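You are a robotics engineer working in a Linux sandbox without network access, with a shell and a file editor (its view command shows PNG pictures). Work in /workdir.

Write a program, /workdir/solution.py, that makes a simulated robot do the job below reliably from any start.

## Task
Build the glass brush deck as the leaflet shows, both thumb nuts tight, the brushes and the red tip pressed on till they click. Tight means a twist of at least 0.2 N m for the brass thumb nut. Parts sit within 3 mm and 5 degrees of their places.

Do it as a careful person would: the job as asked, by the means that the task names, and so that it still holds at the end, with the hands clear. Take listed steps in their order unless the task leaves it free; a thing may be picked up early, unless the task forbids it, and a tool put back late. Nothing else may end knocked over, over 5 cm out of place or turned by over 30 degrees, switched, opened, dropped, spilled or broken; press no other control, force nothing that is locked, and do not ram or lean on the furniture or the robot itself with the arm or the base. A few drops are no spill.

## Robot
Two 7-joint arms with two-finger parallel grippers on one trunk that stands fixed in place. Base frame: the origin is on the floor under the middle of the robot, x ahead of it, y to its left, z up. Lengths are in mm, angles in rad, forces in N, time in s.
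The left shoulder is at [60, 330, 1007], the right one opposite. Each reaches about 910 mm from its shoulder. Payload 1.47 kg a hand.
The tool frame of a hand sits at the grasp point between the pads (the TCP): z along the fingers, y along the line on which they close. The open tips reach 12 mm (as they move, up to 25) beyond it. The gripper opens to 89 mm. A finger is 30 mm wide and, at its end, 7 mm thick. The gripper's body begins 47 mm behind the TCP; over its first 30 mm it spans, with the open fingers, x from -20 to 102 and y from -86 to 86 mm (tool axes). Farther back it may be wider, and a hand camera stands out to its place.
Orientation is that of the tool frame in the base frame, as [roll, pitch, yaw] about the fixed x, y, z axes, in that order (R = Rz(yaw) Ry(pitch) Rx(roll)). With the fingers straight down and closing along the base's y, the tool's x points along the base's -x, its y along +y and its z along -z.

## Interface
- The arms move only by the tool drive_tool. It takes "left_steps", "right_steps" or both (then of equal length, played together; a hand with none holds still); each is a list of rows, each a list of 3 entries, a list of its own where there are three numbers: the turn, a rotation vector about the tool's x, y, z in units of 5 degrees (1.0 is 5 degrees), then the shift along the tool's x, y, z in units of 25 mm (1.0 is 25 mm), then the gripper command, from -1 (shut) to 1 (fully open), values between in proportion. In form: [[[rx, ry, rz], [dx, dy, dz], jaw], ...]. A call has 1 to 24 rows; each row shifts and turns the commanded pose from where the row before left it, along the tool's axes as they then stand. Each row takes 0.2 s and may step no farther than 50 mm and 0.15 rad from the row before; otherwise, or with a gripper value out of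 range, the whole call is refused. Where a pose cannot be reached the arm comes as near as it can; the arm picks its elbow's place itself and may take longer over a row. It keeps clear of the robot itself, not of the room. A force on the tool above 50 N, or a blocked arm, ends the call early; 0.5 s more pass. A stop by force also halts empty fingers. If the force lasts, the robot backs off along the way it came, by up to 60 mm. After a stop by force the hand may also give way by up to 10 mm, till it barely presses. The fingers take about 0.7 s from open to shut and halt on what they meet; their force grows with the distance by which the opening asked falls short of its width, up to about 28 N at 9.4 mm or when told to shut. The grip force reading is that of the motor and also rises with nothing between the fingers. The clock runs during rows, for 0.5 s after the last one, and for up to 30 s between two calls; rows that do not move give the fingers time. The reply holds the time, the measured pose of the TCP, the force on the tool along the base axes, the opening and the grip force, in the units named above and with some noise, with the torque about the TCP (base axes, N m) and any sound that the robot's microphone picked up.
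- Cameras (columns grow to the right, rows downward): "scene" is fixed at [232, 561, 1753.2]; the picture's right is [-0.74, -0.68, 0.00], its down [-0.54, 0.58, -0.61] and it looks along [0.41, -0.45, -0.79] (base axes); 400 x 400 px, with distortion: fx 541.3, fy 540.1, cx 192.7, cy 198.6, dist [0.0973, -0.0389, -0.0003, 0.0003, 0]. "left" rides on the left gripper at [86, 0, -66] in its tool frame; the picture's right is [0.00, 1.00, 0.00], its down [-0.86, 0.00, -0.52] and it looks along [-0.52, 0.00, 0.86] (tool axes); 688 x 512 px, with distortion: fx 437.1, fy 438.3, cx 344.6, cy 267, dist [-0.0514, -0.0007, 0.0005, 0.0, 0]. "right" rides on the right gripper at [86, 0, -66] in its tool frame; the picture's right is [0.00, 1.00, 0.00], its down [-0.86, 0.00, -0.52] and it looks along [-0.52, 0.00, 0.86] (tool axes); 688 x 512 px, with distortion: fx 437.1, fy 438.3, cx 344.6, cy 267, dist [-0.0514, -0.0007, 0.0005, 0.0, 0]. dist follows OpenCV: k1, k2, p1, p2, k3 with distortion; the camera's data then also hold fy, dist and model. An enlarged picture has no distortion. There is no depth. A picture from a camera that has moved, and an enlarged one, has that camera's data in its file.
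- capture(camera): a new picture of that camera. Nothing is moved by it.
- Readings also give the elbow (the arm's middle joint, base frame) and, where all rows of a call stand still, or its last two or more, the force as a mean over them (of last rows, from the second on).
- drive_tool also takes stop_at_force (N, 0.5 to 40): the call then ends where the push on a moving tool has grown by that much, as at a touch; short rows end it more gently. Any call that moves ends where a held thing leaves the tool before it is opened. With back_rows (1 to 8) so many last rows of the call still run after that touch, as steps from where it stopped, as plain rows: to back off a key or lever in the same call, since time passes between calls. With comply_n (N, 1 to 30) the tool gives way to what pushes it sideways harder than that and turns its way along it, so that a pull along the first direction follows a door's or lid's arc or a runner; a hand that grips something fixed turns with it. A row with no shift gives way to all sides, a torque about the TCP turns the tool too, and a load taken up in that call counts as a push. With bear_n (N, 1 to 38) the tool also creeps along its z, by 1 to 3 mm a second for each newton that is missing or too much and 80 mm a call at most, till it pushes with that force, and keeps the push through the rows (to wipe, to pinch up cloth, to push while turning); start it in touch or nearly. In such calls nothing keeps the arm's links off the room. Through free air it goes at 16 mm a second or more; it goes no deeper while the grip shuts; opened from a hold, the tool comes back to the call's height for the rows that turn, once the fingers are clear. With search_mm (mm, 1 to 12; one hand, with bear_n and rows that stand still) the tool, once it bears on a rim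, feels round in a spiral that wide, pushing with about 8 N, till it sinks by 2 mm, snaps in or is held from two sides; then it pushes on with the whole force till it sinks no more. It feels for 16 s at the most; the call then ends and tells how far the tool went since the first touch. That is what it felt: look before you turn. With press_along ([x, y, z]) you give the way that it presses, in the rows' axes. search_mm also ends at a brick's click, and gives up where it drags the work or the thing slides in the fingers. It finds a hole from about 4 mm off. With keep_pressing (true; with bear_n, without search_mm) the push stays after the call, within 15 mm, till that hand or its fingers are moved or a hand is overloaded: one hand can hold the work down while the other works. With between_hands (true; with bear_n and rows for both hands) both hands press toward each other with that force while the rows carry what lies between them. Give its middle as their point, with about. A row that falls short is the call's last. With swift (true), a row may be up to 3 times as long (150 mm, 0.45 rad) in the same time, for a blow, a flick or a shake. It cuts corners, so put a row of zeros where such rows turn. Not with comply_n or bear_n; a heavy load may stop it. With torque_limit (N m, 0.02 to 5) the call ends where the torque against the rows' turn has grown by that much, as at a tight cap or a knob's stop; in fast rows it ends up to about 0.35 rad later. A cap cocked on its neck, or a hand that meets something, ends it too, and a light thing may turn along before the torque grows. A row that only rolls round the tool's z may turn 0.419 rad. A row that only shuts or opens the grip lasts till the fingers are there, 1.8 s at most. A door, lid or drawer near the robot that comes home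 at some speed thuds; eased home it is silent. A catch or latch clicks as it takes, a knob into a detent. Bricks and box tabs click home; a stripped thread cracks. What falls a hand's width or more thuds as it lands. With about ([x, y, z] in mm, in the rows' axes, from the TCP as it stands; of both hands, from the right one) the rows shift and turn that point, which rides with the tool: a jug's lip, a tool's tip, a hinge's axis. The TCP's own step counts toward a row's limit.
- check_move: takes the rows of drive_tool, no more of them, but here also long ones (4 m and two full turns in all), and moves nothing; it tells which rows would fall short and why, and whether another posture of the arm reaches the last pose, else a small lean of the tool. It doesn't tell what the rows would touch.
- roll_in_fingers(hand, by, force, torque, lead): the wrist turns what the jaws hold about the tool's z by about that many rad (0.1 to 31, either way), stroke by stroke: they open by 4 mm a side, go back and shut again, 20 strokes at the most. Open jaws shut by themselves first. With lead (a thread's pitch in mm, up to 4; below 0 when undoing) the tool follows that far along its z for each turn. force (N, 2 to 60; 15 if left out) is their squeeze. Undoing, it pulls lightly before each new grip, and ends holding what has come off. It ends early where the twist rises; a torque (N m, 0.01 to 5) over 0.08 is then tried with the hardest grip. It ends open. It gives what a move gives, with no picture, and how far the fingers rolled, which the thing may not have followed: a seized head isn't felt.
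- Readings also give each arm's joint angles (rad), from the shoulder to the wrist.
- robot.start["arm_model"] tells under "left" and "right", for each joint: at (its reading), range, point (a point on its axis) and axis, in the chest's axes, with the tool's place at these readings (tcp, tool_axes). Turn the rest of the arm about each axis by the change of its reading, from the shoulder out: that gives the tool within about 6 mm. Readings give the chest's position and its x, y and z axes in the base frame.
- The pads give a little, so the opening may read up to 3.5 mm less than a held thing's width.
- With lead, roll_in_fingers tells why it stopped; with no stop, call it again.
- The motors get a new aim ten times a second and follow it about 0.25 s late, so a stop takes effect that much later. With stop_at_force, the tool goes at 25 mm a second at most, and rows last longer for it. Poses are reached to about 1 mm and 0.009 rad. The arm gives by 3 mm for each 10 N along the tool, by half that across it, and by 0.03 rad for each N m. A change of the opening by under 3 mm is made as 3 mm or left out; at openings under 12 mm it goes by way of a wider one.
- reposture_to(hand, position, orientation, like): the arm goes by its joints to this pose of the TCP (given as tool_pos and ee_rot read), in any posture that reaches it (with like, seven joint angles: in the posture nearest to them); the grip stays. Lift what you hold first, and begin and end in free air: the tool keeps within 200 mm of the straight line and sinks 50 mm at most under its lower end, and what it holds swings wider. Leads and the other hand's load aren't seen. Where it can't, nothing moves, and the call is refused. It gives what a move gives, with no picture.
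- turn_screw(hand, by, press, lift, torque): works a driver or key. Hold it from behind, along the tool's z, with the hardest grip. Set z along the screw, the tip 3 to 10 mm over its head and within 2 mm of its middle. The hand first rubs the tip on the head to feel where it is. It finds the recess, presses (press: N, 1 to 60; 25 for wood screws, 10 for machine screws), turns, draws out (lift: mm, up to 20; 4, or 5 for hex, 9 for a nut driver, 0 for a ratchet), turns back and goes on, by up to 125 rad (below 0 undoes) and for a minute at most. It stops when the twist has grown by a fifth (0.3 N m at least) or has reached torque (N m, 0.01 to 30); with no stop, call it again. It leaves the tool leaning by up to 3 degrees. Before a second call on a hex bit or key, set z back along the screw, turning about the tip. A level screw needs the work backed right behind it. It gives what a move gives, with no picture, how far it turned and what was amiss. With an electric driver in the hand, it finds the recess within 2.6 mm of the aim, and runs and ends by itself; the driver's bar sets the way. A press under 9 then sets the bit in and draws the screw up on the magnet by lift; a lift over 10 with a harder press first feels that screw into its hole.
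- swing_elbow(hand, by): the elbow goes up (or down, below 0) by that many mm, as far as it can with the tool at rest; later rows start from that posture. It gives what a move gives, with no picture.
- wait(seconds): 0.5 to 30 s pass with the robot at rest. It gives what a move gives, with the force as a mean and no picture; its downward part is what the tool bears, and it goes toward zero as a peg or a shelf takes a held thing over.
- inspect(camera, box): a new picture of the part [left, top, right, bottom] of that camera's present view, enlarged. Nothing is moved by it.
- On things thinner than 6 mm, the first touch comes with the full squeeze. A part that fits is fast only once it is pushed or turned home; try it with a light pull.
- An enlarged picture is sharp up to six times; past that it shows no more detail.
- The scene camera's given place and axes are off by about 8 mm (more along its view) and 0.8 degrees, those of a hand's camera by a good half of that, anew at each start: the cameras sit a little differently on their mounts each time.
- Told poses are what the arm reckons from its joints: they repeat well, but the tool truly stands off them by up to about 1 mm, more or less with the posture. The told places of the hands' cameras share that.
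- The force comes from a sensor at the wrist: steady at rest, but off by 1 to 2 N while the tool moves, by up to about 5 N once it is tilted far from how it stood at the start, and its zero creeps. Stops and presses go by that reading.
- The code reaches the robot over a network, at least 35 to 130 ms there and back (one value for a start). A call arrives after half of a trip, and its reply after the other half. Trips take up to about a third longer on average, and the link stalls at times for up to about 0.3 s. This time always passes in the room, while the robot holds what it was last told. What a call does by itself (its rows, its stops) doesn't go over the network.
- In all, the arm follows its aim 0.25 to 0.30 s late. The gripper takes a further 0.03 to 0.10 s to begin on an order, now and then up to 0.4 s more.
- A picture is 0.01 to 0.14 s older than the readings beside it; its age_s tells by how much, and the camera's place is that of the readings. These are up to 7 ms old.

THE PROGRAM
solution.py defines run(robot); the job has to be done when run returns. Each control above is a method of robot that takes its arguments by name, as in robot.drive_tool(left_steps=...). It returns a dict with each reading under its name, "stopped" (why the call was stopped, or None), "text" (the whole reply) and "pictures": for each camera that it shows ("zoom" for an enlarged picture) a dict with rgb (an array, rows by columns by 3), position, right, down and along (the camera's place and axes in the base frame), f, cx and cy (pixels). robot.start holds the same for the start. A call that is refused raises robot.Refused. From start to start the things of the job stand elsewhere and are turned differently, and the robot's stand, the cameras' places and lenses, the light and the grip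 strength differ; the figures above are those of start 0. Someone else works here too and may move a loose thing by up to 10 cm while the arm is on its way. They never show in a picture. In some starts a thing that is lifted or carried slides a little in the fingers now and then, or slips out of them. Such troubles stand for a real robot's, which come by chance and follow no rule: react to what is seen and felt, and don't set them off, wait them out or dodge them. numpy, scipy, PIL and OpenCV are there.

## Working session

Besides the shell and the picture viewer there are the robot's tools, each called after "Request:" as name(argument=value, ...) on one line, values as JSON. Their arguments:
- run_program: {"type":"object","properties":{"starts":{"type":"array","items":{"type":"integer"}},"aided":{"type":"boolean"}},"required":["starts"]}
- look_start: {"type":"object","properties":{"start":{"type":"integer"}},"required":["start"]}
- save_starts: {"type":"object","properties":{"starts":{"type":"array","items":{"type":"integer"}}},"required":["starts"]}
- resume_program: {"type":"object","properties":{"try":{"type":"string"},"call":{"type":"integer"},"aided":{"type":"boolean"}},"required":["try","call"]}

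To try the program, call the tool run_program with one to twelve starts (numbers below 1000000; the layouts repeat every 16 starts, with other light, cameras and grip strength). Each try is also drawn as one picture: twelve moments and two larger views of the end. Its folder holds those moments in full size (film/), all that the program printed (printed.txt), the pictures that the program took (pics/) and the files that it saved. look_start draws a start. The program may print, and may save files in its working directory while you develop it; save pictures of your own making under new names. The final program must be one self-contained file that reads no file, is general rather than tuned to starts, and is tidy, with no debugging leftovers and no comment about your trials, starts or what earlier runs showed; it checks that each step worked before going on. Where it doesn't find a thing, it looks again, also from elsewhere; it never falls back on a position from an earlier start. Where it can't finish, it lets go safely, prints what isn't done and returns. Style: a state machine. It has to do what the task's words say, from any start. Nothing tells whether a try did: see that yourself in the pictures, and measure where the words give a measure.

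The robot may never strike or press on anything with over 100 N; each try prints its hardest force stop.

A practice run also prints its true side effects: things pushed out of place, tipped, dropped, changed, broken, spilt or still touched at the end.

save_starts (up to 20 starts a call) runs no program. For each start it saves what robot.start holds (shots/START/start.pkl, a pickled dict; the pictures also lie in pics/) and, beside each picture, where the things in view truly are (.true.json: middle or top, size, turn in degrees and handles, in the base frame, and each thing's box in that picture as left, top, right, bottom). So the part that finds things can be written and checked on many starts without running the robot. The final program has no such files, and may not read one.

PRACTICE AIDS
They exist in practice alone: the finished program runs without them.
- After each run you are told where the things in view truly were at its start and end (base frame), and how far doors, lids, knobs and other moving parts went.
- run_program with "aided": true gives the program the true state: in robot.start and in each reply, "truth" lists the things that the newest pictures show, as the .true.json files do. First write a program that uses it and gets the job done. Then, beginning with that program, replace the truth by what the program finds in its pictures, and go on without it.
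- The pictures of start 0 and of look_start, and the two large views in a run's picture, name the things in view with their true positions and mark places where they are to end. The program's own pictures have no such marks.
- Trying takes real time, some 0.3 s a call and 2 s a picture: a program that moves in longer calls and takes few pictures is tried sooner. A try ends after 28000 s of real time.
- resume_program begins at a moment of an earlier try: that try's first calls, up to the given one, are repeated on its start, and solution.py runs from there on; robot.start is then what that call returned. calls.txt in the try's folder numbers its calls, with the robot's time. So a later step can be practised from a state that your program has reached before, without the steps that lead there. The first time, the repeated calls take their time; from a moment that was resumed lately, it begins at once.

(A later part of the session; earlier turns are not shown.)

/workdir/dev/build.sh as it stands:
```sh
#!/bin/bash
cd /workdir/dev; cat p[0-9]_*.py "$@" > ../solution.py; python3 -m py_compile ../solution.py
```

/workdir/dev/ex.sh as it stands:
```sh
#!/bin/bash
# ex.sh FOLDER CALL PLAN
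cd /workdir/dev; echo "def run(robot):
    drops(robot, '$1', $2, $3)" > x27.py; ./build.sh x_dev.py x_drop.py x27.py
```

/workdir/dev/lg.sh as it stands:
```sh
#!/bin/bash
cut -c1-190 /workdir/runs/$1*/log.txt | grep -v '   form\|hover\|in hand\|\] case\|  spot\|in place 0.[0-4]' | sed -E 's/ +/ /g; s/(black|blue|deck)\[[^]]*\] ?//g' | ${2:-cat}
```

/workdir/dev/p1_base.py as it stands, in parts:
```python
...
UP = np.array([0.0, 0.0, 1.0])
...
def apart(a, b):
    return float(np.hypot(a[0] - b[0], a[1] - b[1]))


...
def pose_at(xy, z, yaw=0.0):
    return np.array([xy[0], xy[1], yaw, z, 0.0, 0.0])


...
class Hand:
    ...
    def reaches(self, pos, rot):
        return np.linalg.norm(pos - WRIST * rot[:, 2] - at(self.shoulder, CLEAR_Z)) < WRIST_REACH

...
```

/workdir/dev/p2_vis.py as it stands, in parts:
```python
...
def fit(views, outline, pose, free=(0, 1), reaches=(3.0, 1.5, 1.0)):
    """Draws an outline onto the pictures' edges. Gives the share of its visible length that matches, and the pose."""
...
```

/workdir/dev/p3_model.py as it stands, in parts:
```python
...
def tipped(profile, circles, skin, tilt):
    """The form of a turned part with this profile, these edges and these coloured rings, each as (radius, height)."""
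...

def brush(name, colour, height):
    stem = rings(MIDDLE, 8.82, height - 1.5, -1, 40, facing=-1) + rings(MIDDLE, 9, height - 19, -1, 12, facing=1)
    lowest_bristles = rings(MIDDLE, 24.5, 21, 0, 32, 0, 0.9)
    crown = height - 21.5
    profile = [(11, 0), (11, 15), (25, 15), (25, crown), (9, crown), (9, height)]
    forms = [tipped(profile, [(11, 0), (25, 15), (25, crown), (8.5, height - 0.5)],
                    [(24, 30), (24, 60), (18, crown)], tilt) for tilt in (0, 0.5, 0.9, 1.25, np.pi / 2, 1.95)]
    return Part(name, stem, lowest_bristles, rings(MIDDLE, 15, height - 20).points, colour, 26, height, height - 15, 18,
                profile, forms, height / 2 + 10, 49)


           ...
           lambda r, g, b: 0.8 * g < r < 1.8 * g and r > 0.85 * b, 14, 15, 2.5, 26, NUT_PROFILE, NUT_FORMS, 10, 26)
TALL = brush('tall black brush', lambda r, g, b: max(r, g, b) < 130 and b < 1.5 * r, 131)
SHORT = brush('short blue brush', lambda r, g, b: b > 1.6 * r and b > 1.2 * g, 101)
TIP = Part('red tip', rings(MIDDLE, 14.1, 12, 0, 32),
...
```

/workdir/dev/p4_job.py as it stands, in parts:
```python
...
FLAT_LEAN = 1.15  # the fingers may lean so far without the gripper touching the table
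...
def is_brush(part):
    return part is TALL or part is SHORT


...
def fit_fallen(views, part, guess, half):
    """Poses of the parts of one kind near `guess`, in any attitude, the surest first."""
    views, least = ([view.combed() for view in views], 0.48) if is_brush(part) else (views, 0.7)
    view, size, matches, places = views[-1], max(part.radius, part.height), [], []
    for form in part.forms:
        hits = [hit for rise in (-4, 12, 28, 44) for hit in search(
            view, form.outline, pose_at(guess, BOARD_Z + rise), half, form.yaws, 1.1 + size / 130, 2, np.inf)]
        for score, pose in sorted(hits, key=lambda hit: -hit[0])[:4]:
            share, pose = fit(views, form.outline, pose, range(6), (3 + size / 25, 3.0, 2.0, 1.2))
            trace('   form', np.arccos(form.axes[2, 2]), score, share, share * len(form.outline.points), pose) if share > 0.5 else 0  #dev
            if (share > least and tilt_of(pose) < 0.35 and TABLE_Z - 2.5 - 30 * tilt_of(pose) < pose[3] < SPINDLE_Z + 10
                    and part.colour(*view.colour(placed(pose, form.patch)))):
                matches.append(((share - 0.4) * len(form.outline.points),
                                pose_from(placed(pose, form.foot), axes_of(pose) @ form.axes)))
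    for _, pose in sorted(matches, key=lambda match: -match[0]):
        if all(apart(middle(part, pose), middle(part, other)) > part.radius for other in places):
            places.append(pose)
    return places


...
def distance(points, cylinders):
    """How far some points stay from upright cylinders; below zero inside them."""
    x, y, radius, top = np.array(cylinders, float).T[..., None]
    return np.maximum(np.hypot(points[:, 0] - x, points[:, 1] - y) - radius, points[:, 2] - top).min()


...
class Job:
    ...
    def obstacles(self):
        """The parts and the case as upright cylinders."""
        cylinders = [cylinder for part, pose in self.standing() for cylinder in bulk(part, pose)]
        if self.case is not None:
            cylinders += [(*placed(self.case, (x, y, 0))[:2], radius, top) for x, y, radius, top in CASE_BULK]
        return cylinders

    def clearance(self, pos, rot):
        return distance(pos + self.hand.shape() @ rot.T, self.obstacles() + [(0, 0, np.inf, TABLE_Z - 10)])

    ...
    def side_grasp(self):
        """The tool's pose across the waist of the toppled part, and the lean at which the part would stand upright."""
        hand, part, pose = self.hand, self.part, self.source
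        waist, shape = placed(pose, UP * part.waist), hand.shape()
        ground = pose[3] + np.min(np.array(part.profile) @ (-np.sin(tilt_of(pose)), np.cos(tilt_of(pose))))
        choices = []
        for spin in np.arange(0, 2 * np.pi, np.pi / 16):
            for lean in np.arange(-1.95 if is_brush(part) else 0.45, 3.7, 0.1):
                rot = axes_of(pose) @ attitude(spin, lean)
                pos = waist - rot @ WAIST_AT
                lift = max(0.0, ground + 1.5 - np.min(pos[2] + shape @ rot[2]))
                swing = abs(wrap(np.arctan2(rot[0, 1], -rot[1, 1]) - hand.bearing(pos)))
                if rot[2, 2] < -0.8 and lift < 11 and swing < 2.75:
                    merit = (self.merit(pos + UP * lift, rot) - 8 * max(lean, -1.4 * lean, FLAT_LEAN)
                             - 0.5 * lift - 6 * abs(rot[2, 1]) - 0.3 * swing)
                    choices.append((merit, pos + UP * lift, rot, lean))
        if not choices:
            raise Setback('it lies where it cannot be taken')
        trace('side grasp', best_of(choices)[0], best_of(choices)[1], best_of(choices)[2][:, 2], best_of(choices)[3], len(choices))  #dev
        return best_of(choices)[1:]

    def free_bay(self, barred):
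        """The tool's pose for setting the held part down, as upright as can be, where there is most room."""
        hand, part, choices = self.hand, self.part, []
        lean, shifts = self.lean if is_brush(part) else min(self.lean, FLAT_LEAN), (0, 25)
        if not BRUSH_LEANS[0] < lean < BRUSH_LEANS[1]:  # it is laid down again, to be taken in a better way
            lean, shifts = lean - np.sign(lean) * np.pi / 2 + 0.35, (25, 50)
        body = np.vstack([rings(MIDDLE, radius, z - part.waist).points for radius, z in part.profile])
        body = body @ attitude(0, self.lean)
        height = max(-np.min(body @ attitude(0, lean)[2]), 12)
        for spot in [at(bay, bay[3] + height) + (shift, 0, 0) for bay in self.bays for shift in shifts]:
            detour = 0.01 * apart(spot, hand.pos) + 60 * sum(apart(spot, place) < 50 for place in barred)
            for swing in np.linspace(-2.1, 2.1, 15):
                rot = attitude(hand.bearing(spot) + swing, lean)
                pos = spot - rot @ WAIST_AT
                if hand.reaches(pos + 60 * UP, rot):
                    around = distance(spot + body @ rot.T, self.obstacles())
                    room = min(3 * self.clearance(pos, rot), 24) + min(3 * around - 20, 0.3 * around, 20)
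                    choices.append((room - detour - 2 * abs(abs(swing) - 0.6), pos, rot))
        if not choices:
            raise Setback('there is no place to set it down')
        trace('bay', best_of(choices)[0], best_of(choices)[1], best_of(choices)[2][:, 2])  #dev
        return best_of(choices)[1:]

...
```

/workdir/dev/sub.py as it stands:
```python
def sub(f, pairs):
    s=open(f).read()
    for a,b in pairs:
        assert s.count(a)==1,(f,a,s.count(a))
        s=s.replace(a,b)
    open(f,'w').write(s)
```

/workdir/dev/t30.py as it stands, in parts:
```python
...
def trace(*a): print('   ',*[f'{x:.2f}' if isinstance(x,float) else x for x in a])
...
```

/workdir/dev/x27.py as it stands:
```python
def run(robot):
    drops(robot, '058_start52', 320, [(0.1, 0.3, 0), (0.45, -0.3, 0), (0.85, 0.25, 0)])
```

```bash
cd /workdir/dev && mkdir -p old/v6 && cp p[0-9]_*.py old/v6/ && cat sub.py && python3 - <<'E'
from sub import sub
sub('p3_model.py',[("""def brush(name, colour, height):
""","""def brush(name, colour, height, end):
"""),
("""    profile = [(11, 0), (11, 15), (25, 15), (25, crown), (9, crown), (9, height)]
    forms = [tipped(profile, [(11, 0), (25, 15), (25, crown), (8.5, height - 0.5)],
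""","""    profile = [(11, 0), (11, 14.5), (25, 14.5), (25, crown), (8.8, crown), (8.8, end)]
    forms = [tipped(profile, [(11, 0), (25, 14.5), (25, crown), (8.5, end)],
"""),
("b < 1.5 * r, 131)","b < 1.5 * r, 131, 129)"),
("b > 1.2 * g, 101)","b > 1.2 * g, 101, 100.5)"),
])
sub('p4_job.py',[("""        for score, pose in sorted(hits, key=lambda hit: -hit[0])[:4]:
            share, pose = fit(views, form.outline, pose, range(6), (3 + size / 25, 3.0, 2.0, 1.2))
            trace('   form', np.arccos(form.axes[2, 2]), score, share, share * len(form.outline.points), pose) if share > 0.5 else 0  #dev
""","""        starts = [pose for _, pose in sorted(hits, key=lambda hit: -hit[0])[:4]]
        if is_brush(part) and abs(form.axes[2, 2]) < 0.4:  # lying, its two ends look much alike
            starts += [pose_at(pose, pose[3], pose[2] + np.pi) for pose in starts]
        for pose in starts:
            share, pose = fit(views, form.outline, pose, range(6), (3 + size / 25, 3.0, 2.0, 1.2))
            trace('   form', np.arccos(form.axes[2, 2]), share, share * len(form.outline.points), pose) if share > 0.5 else 0  #dev
"""),
("""                    merit = (self.merit(pos + UP * lift, rot) - 8 * max(lean, -1.4 * lean, FLAT_LEAN)
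                             - 0.5 * lift - 6 * abs(rot[2, 1]) - 0.3 * swing)
""","""                    merit = (self.merit(pos + UP * lift, rot) - 8 * max(lean, -1.4 * lean, FLAT_LEAN)
                             - 3 * max(0.0, 0.6 - lean) - 0.5 * lift - 6 * abs(rot[2, 1]) - 0.3 * swing)
"""),
("""            detour = 0.01 * apart(spot, hand.pos) + 60 * sum(apart(spot, place) < 50 for place in barred)
""","""            cost = 0.01 * apart(spot, hand.pos) + 60 * sum(apart(spot, place) < 50 for place in barred)
"""),
("""                if hand.reaches(pos + 60 * UP, rot):
                    around = distance(spot + body @ rot.T, self.obstacles())
                    room = min(3 * self.clearance(pos, rot), 24) + min(3 * around - 20, 0.3 * around, 20)
                    choices.append((room - detour - 2 * abs(abs(swing) - 0.6), pos, rot))
""","""                around, room = distance(spot + body @ rot.T, self.obstacles()), self.clearance(pos, rot)
                if around > 2 and room > 0 and hand.reaches(pos + 60 * UP, rot):
                    merit = min(3 * room, 24) + min(3 * around - 20, 0.3 * around, 20)
                    choices.append((merit - cost - 2 * abs(abs(swing) - 0.6), pos, rot))
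"""),
])
E
grep -n "free_bay" -A24 p4_job.py | sed -n 1,30p; ./lg.sh 067 | head -80
```

```text
def sub(f, pairs):
    s=open(f).read()
    for a,b in pairs:
        assert s.count(a)==1,(f,a,s.count(a))
        s=s.replace(a,b)
    open(f,'w').write(s)
399:    def free_bay(self, barred):
400-        """The tool's pose for setting the held part down, as upright as can be, where there is most room."""
401-        hand, part, choices = self.hand, self.part, []
402-        lean, shifts = self.lean if is_brush(part) else min(self.lean, FLAT_LEAN), (0, 25)
403-        if not BRUSH_LEANS[0] < lean < BRUSH_LEANS[1]:  # it is laid down again, to be taken in a better way
404-            lean, shifts = lean - np.sign(lean) * np.pi / 2 + 0.35, (25, 50)
405-        body = np.vstack([rings(MIDDLE, radius, z - part.waist).points for radius, z in part.profile])
406-        body = body @ attitude(0, self.lean)
407-        height = max(-np.min(body @ attitude(0, lean)[2]), 12)
408-        for spot in [at(bay, bay[3] + height) + (shift, 0, 0) for bay in self.bays for shift in shifts]:
409-            cost = 0.01 * apart(spot, hand.pos) + 60 * sum(apart(spot, place) < 50 for place in barred)
410-            for swing in np.linspace(-2.1, 2.1, 15):
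411-                rot = attitude(hand.bearing(spot) + swing, lean)
412-                pos = spot - rot @ WAIST_AT
413-                around, room = distance(spot + body @ rot.T, self.obstacles()), self.clearance(pos, rot)
414-                if around > 2 and room > 0 and hand.reaches(pos + 60 * UP, rot):
415-                    merit = min(3 * room, 24) + min(3 * around - 20, 0.3 * around, 20)
416-                    choices.append((merit - cost - 2 * abs(abs(swing) - 0.6), pos, rot))
417-        if not choices:
418-            raise Setback('there is no place to set it down')
419-        trace('bay', best_of(choices)[0], best_of(choices)[1], best_of(choices)[2][:, 2])  #dev
420-        return best_of(choices)[1:]
421-
422-    def measure_grip(self, view):
423-        """Corrects where the part sits in the jaws, if it can be made out there."""
--
560:            pos, rot = self.free_bay(barred)
561-            level = self.skyline(pos) + 45 + max(self.part.waist, self.part.radius)
562-            hand.rise(level)
563-            hand.go(hand.pos, attitude(hand.bearing(hand.pos), 0.3))
790 #327 [8find] rough [ 729.49 -264.61 0. 747.61 0. 0. ]
790 #327 [8find] picked 1.00 [ 729.49 -264.61 0. 748. 0. 0. ]
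804 #341 [8carry] DROP 0.10 0.30 [ 683.84 -245.06 0.14 826.27 -0.04 0.3 ]
806 #342 [8carry] !! right [ 721.9 -239.5 966.3] 38.40 {'heard': 'thud'}
807 #343 [8carry] SETBACK dropped
818 #353 [8recover] survey [ 721.3 -240.1] T1.6
831 #359 [8find] rough [ 721.54 -236.5 0.12 774.65 -0.39 1.52]
831 #359 [8upend] side grasp 29.95 [ 792.19 -219.45 789.97] [ 0.35 0.16 -0.93] 1.95 66
847 #364 [8upend] upend [-0.59 0.25 0.03] 49.70
847 #364 [8set_down] bay 39.09 [678. 195.68 808.11] [ 0.61 0.26 -0.75]
864 #369 [8set_down] set down [ 0.2 -0.48 6.59] 48.30 [ 0.7 -0.5 -0.1]
873 #375 [8set_down] survey [678. 195.68] T1.6
885 #381 [8find] rough [614.46 168.57 0.12 775. -0.31 1.56]
885 #381 [8upend] side grasp 33.80 [693.23 185.29 788.15] [-0.12 -0.1 -0.99] 1.45 124
905 #390 [8upend] upend [-0.03 -0.69 0.15] 49.20
905 #390 [8set_down] bay 43.84 [675.09 209.21 831.18] [ 0.69 -0.72 -0.12]
919 #395 [8set_down] set down [ 0.01 -0.91 -0.88] 49.20 [-0.3 -0.6 2. ]
925 #399 [8set_down] survey [675.09 209.21] 
938 #405 [8find] rough [687.33 193.34 0. 746.7 0. 0. ]
938 #405 [8find] picked 1.00 [687.44 193.3 0. 747.69 0. 0. ]
955 #419 [8carry] DROP 0.45 -0.30 [ 751.77 -173.48 -0.63 850.63 -0.18 -0.25]
956 #420 [8carry] !! left [ 713. -145.5 988.1] 38.00 {'heard': 'thud'}
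958 #421 [8carry] SETBACK dropped
960 #423 [8recover] !! left [ 711.6 -144.9 1047.7] 54.10 {'left hand out of reach, approached as far as the arm can': 'row 2 (row 2: the arm is stretched; short by 31.0 mm and 0.0 rad)'}
970 #432 [8recover] survey [ 712.9 -146.4] T1.7
982 #438 [8find] rough [ 744.75 -132.15 -3.1 764.99 -0.07 -1.55]
982 #438 [8upend] side grasp -12.18 [ 663.45 -127.36 780.81] [ 0.56 -0.09 -0.82] -0.95 60
995 #444 [8upend] rough [ 651.98 -217.35 0. 748.62 0. 0. ]
995 #444 [8upend] picked 0.96 [ 652.06 -217.34 0. 748.23 0. 0. ]
995 #444 [8upend] side grasp 36.80 [ 658.55 -216.05 822.29] [-0.24 -0.05 -0.97] -0.25 336
1008 #449 [8upend] upend [ 0.35 -0.35 0.21] 48.30
1008 #449 [8set_down] bay 33.44 [ 602.43 -234.21 820.36] [-0.23 0.1 -0.97]
1026 #454 [8set_down] set down [-0.63 0.31 1.64] 48.30 [ 0.9 -0.5 -1.2]
1031 #458 [8set_down] survey [ 602.43 -234.21] 
1048 #464 [8find] rough [ 744.43 -132.08 -3.13 764.87 -0.07 -1.53]
1048 #464 [8upend] side grasp 6.16 [ 673.33 -136.26 785.29] [-0.09 0.51 -0.86] -1.65 60
1064 #469 [8upend] upend [ 0.77 -4.84 -0.59] 49.20
1064 #469 [8set_down] bay 0.30 [ 589.4 -369.75 800.68] [ 0.08 -0.26 -0.96]
1081 #474 [8set_down] set down [0.8 0.95 7.72] 48.80 [ 0.3 -0.4 -0.3]
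1087 #478 [8set_down] survey [ 589.4 -369.75] T1.6
1098 #484 [8find] rough [ 577.61 -327.92 -1.37 773.06 1.51 0.41]
1098 #484 [8upend] side grasp -28.96 [ 593.6 -405.11 787.9 ] [ 0.3 0.1 -0.95] 1.55 125
1111 #490 [8upend] rough [ 645.31 -391.29 0. 748.28 0. 0. ]
1111 #490 [8upend] picked 0.97 [ 645.22 -391.28 0. 747.58 0. 0. ]
1111 #490 [8upend] side grasp 36.71 [ 647.42 -390.84 823.63] [ 0.05 0.01 -1. ] 0.05 336
1124 #497 [8upend] upend [-0.02 -0.36 0.97] 48.80
1124 #497 [8set_down] bay -12.94 [ 571.1 -299.9 829.63] [ 0.04 0.03 -1. ]
1140 #502 [8set_down] set down [ 0.2 0.2 18.07] 48.80 [ 1. -0.2 -0.4]
1145 #506 [8set_down] survey [ 571.1 -299.9] T0.5
1157 #512 [8find] rough [ 576.85 -328.47 -1.32 773.02 1.5 0.4 ]
1157 #512 [8upend] side grasp 36.40 [ 599.08 -412.06 784.75] [-0.15 0.55 -0.82] 0.95 134
1172 #517 [8upend] upend [ 0.22 -0.44 0.95] 48.30
1172 #517 [8set_down] bay 37.86 [649.76 197.44 837.56] [ 0.81 0.1 -0.58]
1192 #522 [8set_down] set down [0.64 0.56 6.54] 48.30 [ 1.7 0. -0.6]
1200 #528 [8set_down] survey [649.76 197.44]
1209 #530 [8find] survey [600 240] 
1220 #536 [8find] rough [669.65 188.31 0.06 753.92 -0.07 -0.09]
1220 #536 [8find] picked 0.00 [670.33 187.26 0. 746.81 0. 0. ]
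1227 #538 [8find] survey [655.91 204.11] T0.1
1240 #544 [8find] rough [655.17 205.67 -0.03 753.32 0.09 0.05]
1240 #544 [8find] picked 0.00 [654.19 207.18 0. 747.58 0. 0. ]
1248 #546 [8find] survey [670.93 199.02] T0.1
1261 #552 [8find] rough [669.18 188.48 0.05 754.22 -0.07 -0.08]
1261 #552 [8find] picked 0.00 [670.08 187.19 0. 748.21 0. 0. ]
1268 #554 [8find] survey [650.89 186.82] T0.1
1276 #556 [8find] survey [720 240] T0.1
1284 #558 [8find] survey [600 120] T0.1
1293 #560 [8find] survey [720 120] T0.1
1302 #562 [8find] survey [600 360] T0.1
1311 #564 [8find] survey [720 360] 
1326 #570 [8find] rough [650.08 201.45 -0.08 752.88 0.05 0.1 ]
1326 #570 [8find] picked 0.00 [648.78 202.2 0. 752.99 0. 0. ]
1332 #572 [8find] survey [660.61 191.91] T0.1
1339 #574 [8find] survey [840 240] T0.1
1350 #576 [8find] survey [600 0] T0.1
1361 #578 [8find] survey [840 120] T0.1
1368 #580 [8find] survey [720 0] T0.1
1376 #582 [8find] survey [840 360] T0.1
1386 #584 [8find] survey [840 0] T0.1
1397 #586 [8find] survey [600 480] T0.1
```

```bash
cd /workdir/dev && ./ex.sh 058_start52 320 "[(0.1, 0.3, 0), (0.45, -0.3, 0), (0.85, 0.25, 0)]"; ls ../runs/058_start52 | head
```

```text
calls.txt
film
film.png
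joints.txt
log.txt
pics
printed.txt
snaps.pkl
solution.py
views.pkl
```

Request:
resume_program(try="058_start52", call=320)

```text
start 52: the program ran to its end; ended at 1203 s after 218 calls; force stops 0; side effects: none; picture: runs/068_start52/film.png
truly, at the start (base frame, mm): brush deck case middle [700.0, -10.0, 774.0], turned -90.0 degrees; orange drive wheel middle [656.0, 289.0, 758.0], turned -87.0 degrees; white drive wheel middle [652.0, 378.0, 758.0], turned -87.0 degrees; white drive wheel middle [660.0, 201.0, 758.0], turned -87.0 degrees; white drive wheel middle [577.0, 330.0, 758.0], turned -87.0 degrees; white drive wheel middle [581.0, 241.0, 758.0], turned -87.0 degrees; deck plate middle [776.0, 295.0, 767.0], turned -87.0 degrees; tall black glass brush middle [730.0, -266.0, 814.0], turned -93.0 degrees; short blue glass brush middle [652.0, -218.0, 799.0], turned -93.0 degrees; short blue glass brush middle [647.0, -306.0, 799.0], turned -93.0 degrees; short blue glass brush middle [643.0, -394.0, 799.0], turned -93.0 degrees; short blue glass brush middle [725.0, -355.0, 799.0], turned -93.0 degrees; red brush tip middle [568.0, -302.0, 760.0], turned -93.0 degrees; brass thumb nut middle [571.0, -232.0, 756.0], turned -93.0 degrees; brass thumb nut middle [564.0, -372.0, 756.0], turned -93.0 degrees; drive wheel board middle [706.0, 292.0, 748.0], turned -87.0 degrees
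truly, at the end (base frame, mm): brush deck case middle [700.0, -10.0, 774.0], turned -90.0 degrees; white drive wheel middle [742.0, -52.0, 768.0], turned -112.0 degrees; deck plate middle [700.0, -9.0, 789.0], turned -90.0 degrees; tall black glass brush middle [700.0, -10.0, 849.0], turned 164.0 degrees; short blue glass brush middle [652.0, -218.0, 799.0], turned -92.0 degrees; short blue glass brush middle [647.0, -306.0, 799.0], turned -93.0 degrees; short blue glass brush middle [643.0, -394.0, 799.0], turned -93.0 degrees; short blue glass brush middle [725.0, -355.0, 799.0], turned -93.0 degrees; red brush tip middle [568.0, -302.0, 760.0], turned -93.0 degrees; brass thumb nut middle [699.0, -88.0, 789.0], turned -123.0 degrees; brass thumb nut middle [700.0, 68.0, 789.0], turned -85.0 degrees; brush board middle [702.0, -309.0, 753.0], turned -93.0 degrees; brush deck leaflet middle [988.0, 134.0, 873.0], turned -90.0 degrees; drive wheel board middle [706.0, 292.0, 748.0], turned -87.0 degrees
truly, parts that move: brown carton back bottom flap turns from 90 (shut) to 0 (open) degrees: 0 at the start, 0 to 0 on the way, 0 at the end
tall black brush, carry: dropped
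tall black brush, carry: dropped
tall black brush, carry: dropped
```

```bash
cd /workdir/dev && ./lg.sh 068 | head -80; ./ex.sh 058_start52 90 "[(0.2, 0.0, 0), (0.5, -0.5, 0), (0.8, 2.6, 0)]"
```

```text
791 #327 [8find] rough [ 729.52 -264.6 0. 747.65 0. 0. ]
791 #327 [8find] picked 1.00 [ 729.5 -264.61 0. 747.49 0. 0. ]
803 #338 [8carry] DROP 0.10 0.30 [ 683.26 -244.82 0.14 827.36 -0.04 0.3 ]
804 #339 [8carry] !! right [ 721.6 -240. 967.6] 38.40 {'heard': 'thud'}
806 #340 [8carry] SETBACK dropped
816 #350 [8recover] survey [ 721.6 -240.1] 
832 #356 [8find] rough [ 699.94 -241.18 0. 747.32 0. 0. ]
832 #356 [8find] picked 1.00 [ 699.84 -241.19 0. 747.11 0. 0. ]
844 #367 [8carry] DROP 0.45 -0.30 [ 756.97 -138.78 0.27 849.88 0.08 -0.29]
846 #368 [8carry] !! right [ 711.9 -151.3 987.4] 38.00 {'heard': 'thud'}
847 #369 [8carry] SETBACK dropped
856 #379 [8recover] survey [ 712.1 -151.5] T1.5
872 #385 [8find] rough [ 699.38 -132.37 -2.98 765.69 0.07 -1.57]
872 #385 [8upend] side grasp 12.50 [ 619.3 -139.71 781.13] [ 0.48 0.25 -0.84] -1.05 59
891 #392 [8upend] upend [-1.9 -2.09 11.97] 48.10
891 #392 [8set_down] bay 40.53 [675.64 197.74 797.79] [ 0.76 0.08 -0.64]
910 #397 [8set_down] set down [ 1.86 -0.24 10.51] 47.10 [ 0.1 -0.1 -1.6]
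919 #403 [8set_down] survey [675.64 197.74] T1.6
932 #409 [8find] rough [769.16 203.36 -3. 773.9 0.06 -1.56]
932 #409 [8upend] side grasp 30.12 [687.57 199.28 788.36] [ 0.57 0.09 -0.81] -0.95 60
949 #414 [8upend] upend [-0.37 0.12 -0.36] 48.80
949 #414 [8set_down] bay 42.28 [588.86 226.94 833.25] [-0.39 0.71 -0.58]
964 #419 [8set_down] set down [-0.26 0.36 -3.65] 48.80 [0.2 0.6 0.1]
971 #423 [8set_down] survey [588.86 226.94] 
985 #429 [8find] rough [581.31 238.06 0. 746.9 0. 0. ]
985 #429 [8find] picked 0.88 [581.4 238.05 0. 746.96 0. 0. ]
1002 #443 [8carry] DROP 0.85 0.25 [672.97 -29.58 -0.53 826.26 0.12 0.22]
1005 #445 [8carry] SETBACK dropped
1017 #456 [8recover] survey [702. -44.5]
1032 #460 [8find] survey [720 0]
1045 #464 [8find] survey [ 720 -120] T1.5
1060 #470 [8find] rough [ 797.56 -274.18 1.92 774.37 -1.47 -0.59]
1060 #470 [8upend] side grasp 23.67 [ 765.27 -210.22 792.78] [ 0.17 0.56 -0.81] 2.05 130
1081 #478 [8upend] upend [ 0.83 -0.08 0.02] 49.20
1081 #478 [8set_down] bay 39.31 [623.31 237.55 808.01] [ 0.73 0.13 -0.68]
1094 #482 [8set_down] !! right [623.7 236.6 979.5] 48.80 {'right hand out of reach, approached as far as the arm can': 'row 1 (row 1: the arm would meet the other arm; short by 16.0 mm and 0
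1095 #483 [8set_down] !! right [624.5 237.5 977.1] 48.80 {'right hand out of reach, approached as far as the arm can': 'row 1 (row 1: the arm would meet the other arm; short by 20.0 mm and 0
1095 #483 [8set_down] set down [ 1.19 -0.05 169.09] 48.80 [ 1.6 -1.8 -1.5]
1095 #483 [8set_down] bay 42.68 [676.82 195.18 807.44] [ 0.68 0.29 -0.68]
1100 #484 [8set_down] !! right [623. 236.9 977.6] 48.80 {'right hand out of reach, approached as far as the arm can': 'row 6 (row 6: the arm is stretched; short by 1.0 mm and 0.087 rad)'}
1108 #487 [8set_down] set down [-1.02 0.62 3.86] 48.80 [ 0.7 -0.1 -1.6]
1118 #493 [8set_down] survey [676.82 195.18] T1.6
1130 #499 [8find] rough [617.45 169.21 0.08 775.32 -0.27 1.55]
1130 #499 [8upend] side grasp 33.74 [696.41 184.2 789.37] [-0.11 -0.11 -0.99] 1.45 126
1146 #504 [8upend] upend [ 0.09 -0.1 0.23] 48.30
1146 #504 [8set_down] bay 43.81 [675.09 209.21 831.18] [ 0.69 -0.72 -0.12]
1161 #509 [8set_down] set down [-0.19 -0.11 -1.28] 48.30 [-0.3 -0.6 1.6]
1166 #513 [8set_down] survey [675.09 209.21] 
1177 #519 [8find] rough [686.59 193.84 0. 746.91 0. 0. ]
1177 #519 [8find] picked 0.98 [686.67 193.81 0. 747.37 0. 0. ]
1192 #532 [8insert] lower [700.37 -13.33 -0.49 785.41 -0.01 -0. ] 784 [ 0.1 -0.7 1.1]
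1195 #533 [8click] press 16 [701.92 -13.83 -0.49 784.97 -0.01 -0.02] [-0.11 -0.19 12.45] 
1198 #534 [8click] press 24 [705.62 -14.81 -0.49 783.85 -0.02 -0.04] [ 4.78 -2.15 20.42] snap
1200 #536 [8click] eased [701.75 -12.98 -0.49 783.83 -0. -0.01] [0.88 1.02 2.7 ]
```

Request:
resume_program(try="058_start52", call=90)

```text
start 52: the program ran to its end; ended at 394 s after 144 calls; force stops 0; side effects: none; picture: runs/069_start52/film.png
truly, at the start (base frame, mm): brush deck case middle [700.0, -10.0, 774.0], turned -90.0 degrees; orange drive wheel middle [656.0, 289.0, 758.0], turned -87.0 degrees; white drive wheel middle [652.0, 378.0, 758.0], turned -87.0 degrees; white drive wheel middle [660.0, 201.0, 758.0], turned -87.0 degrees; white drive wheel middle [577.0, 330.0, 758.0], turned -87.0 degrees; white drive wheel middle [581.0, 241.0, 758.0], turned -87.0 degrees; deck plate middle [776.0, 295.0, 767.0], turned -87.0 degrees; tall black glass brush middle [730.0, -266.0, 814.0], turned -93.0 degrees; short blue glass brush middle [652.0, -218.0, 799.0], turned -93.0 degrees; short blue glass brush middle [647.0, -306.0, 799.0], turned -93.0 degrees; short blue glass brush middle [643.0, -394.0, 799.0], turned -93.0 degrees; short blue glass brush middle [725.0, -355.0, 799.0], turned -93.0 degrees; red brush tip middle [568.0, -302.0, 760.0], turned -93.0 degrees; brass thumb nut middle [571.0, -232.0, 756.0], turned -93.0 degrees; brass thumb nut middle [564.0, -372.0, 756.0], turned -93.0 degrees; drive wheel board middle [706.0, 292.0, 748.0], turned -87.0 degrees
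truly, at the end (base frame, mm): brush deck case middle [700.0, -10.0, 774.0], turned -90.0 degrees; orange drive wheel middle [700.0, -11.0, 768.0], turned -105.0 degrees; white drive wheel middle [743.0, 31.0, 768.0], turned -97.0 degrees; white drive wheel middle [659.0, 32.0, 768.0], turned -111.0 degrees; white drive wheel middle [687.0, 199.0, 764.0], turned -91.0 degrees; deck plate middle [776.0, 295.0, 767.0], turned -87.0 degrees; tall black glass brush middle [730.0, -266.0, 814.0], turned -93.0 degrees; short blue glass brush middle [652.0, -218.0, 799.0], turned -93.0 degrees; short blue glass brush middle [647.0, -306.0, 799.0], turned -93.0 degrees; short blue glass brush middle [643.0, -394.0, 799.0], turned -93.0 degrees; short blue glass brush middle [725.0, -355.0, 799.0], turned -93.0 degrees; red brush tip middle [568.0, -302.0, 760.0], turned -93.0 degrees; brass thumb nut middle [571.0, -232.0, 756.0], turned -93.0 degrees; brass thumb nut middle [564.0, -372.0, 756.0], turned -93.0 degrees; drive wheel board middle [706.0, 292.0, 748.0], turned -87.0 degrees; brush board middle [703.0, -309.0, 753.0], turned -93.0 degrees
white wheel, carry: dropped
white wheel, carry: dropped
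white wheel, carry: dropped
```

```bash
cd /workdir/dev && ./lg.sh 069 | head -60
```

```text
148 #96 [2find] rough [581.53 238.09 0. 748.55 0. 0. ]
148 #96 [2find] picked 0.93 [581.43 238.25 0. 747.8 0.01 0. ]
160 #105 [2carry] DROP 0.20 0.00 [597.33 196.42 -0.24 822.5 0. -0. ]
162 #107 [2carry] SETBACK dropped
173 #117 [2recover] survey [589.6 201.1] white[578. 326. 751.] white[652. 373. 751.] white[599. 199. 751.]
188 #123 [2find] rough [599.27 199.17 -0.63 748.1 -0. 0.01]
188 #123 [2find] picked 0.92 [599.31 199.18 -0.63 748.28 0.01 0.01]
206 #133 [2carry] DROP 0.50 -0.50 [637.28 127.31 -0.34 850.39 -0.16 -0.47]
208 #134 [2carry] !! left [613.7 137.7 881.4] 41.60 {'heard': 'thud'}
210 #135 [2carry] SETBACK dropped
219 #145 [2recover] survey [614.4 138.6] white[578. 326. 751.] white[652. 373. 750.] white[629. 134. 747.]T0.2 white[646. 79. 766.]T1.7
242 #153 [2find] survey [646.42 78.51] white[578. 326. 751.] white[652. 373. 750.] white[629. 132. 756.]T3.0
258 #159 [2find] rough [629.14 134.4 -1.43 744.14 0.16 0.01]
258 #159 [2find] picked 0.93 [629.14 134.42 -1.43 744.51 0.17 0.01]
287 #174 [2carry] DROP 0.80 2.60 [662.89 68.35 3.11 949.53 -0.7 -2.49]
295 #179 [2carry] SETBACK dropped
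304 #189 [2recover] survey [642.5 70.7] white[578. 326. 751.] white[652. 373. 750.] white[715. 33. 786.]T2.2
318 #195 [2find] rough [715. 32.72 -0.26 785.6 0.41 2.15]
318 #195 [2upend] side grasp 15.64 [717.65 35.45 798.18] [ 0.23 -0.22 -0.95] 2.45 83
333 #201 [2upend] upend [ 0.35 4.45 11.12] 55.90
333 #201 [2set_down] bay 33.50 [596.04 244.78 788.46] [ 0.82 -0.41 -0.41]
344 #205 [2set_down] !! left [596.9 245.8 791.6] 5.50 {'stopped': 'stopped in row 4 (left hand): the held thing left the tool; the commanded pose is now the measured one'}
345 #206 [2set_down] set down [ 0.26 0.12 -12.66] 0.00 [ 0.1 -0.4 1.2]
350 #210 [2set_down] survey [596.04 244.78] white[652. 373. 751.] white[577. 326. 751.]
366 #216 [2find] rough [577.59 326.93 0. 747.2 -0.01 0. ]
366 #216 [2find] picked 0.79 [577.56 327.03 0. 747.59 0. 0. ]
389 #229 [2insert] lower [659.02 27.97 -0.47 758.42 0. -0. ] 758 [-1.4 0.5 4.2]
394 #234 [2release] in place 0.87 [ 0.36 -0.38] 0.73 [214.03 212.81 205. ]
```

View /workdir/runs/069_start52/film.png

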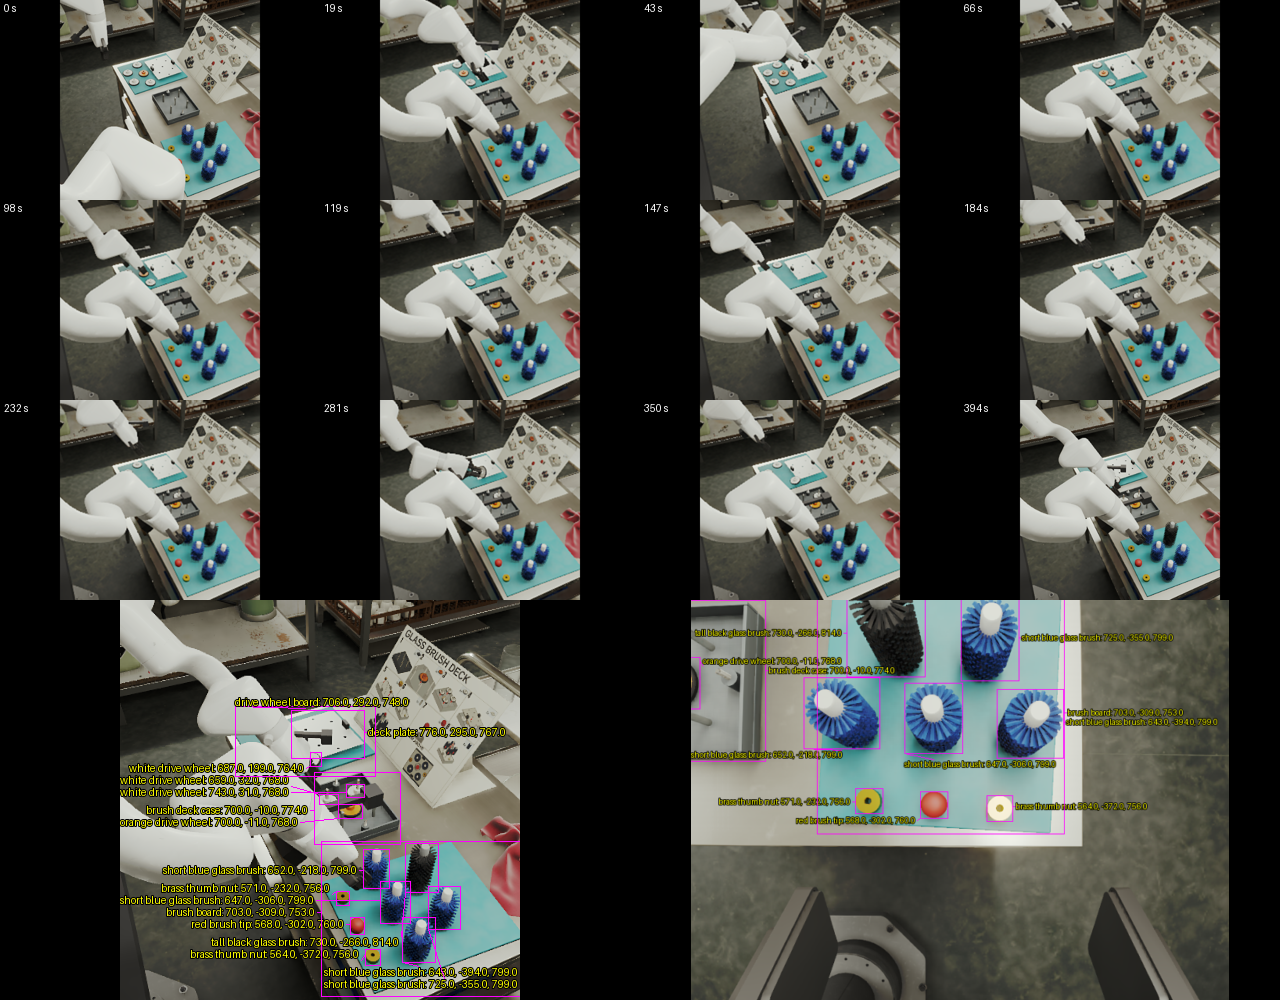

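```bash
cd /workdir/dev && ./build.sh x_dev.py && tail -5 ../solution.py | cut -c1-100
```

```text
def keep(hand, view):
    _ctx['n'] += 1; job = _ctx['job']
    _ctx['views'].append(dict(n=_ctx['n'], state=_ctx['state'], done=job.done, fitted=job.fitted, si
                              width=hand.width, held=hand.held() if hand.grip else None, source=job.
    pickle.dump(_ctx['views'], open('views.pkl', 'wb'))
```

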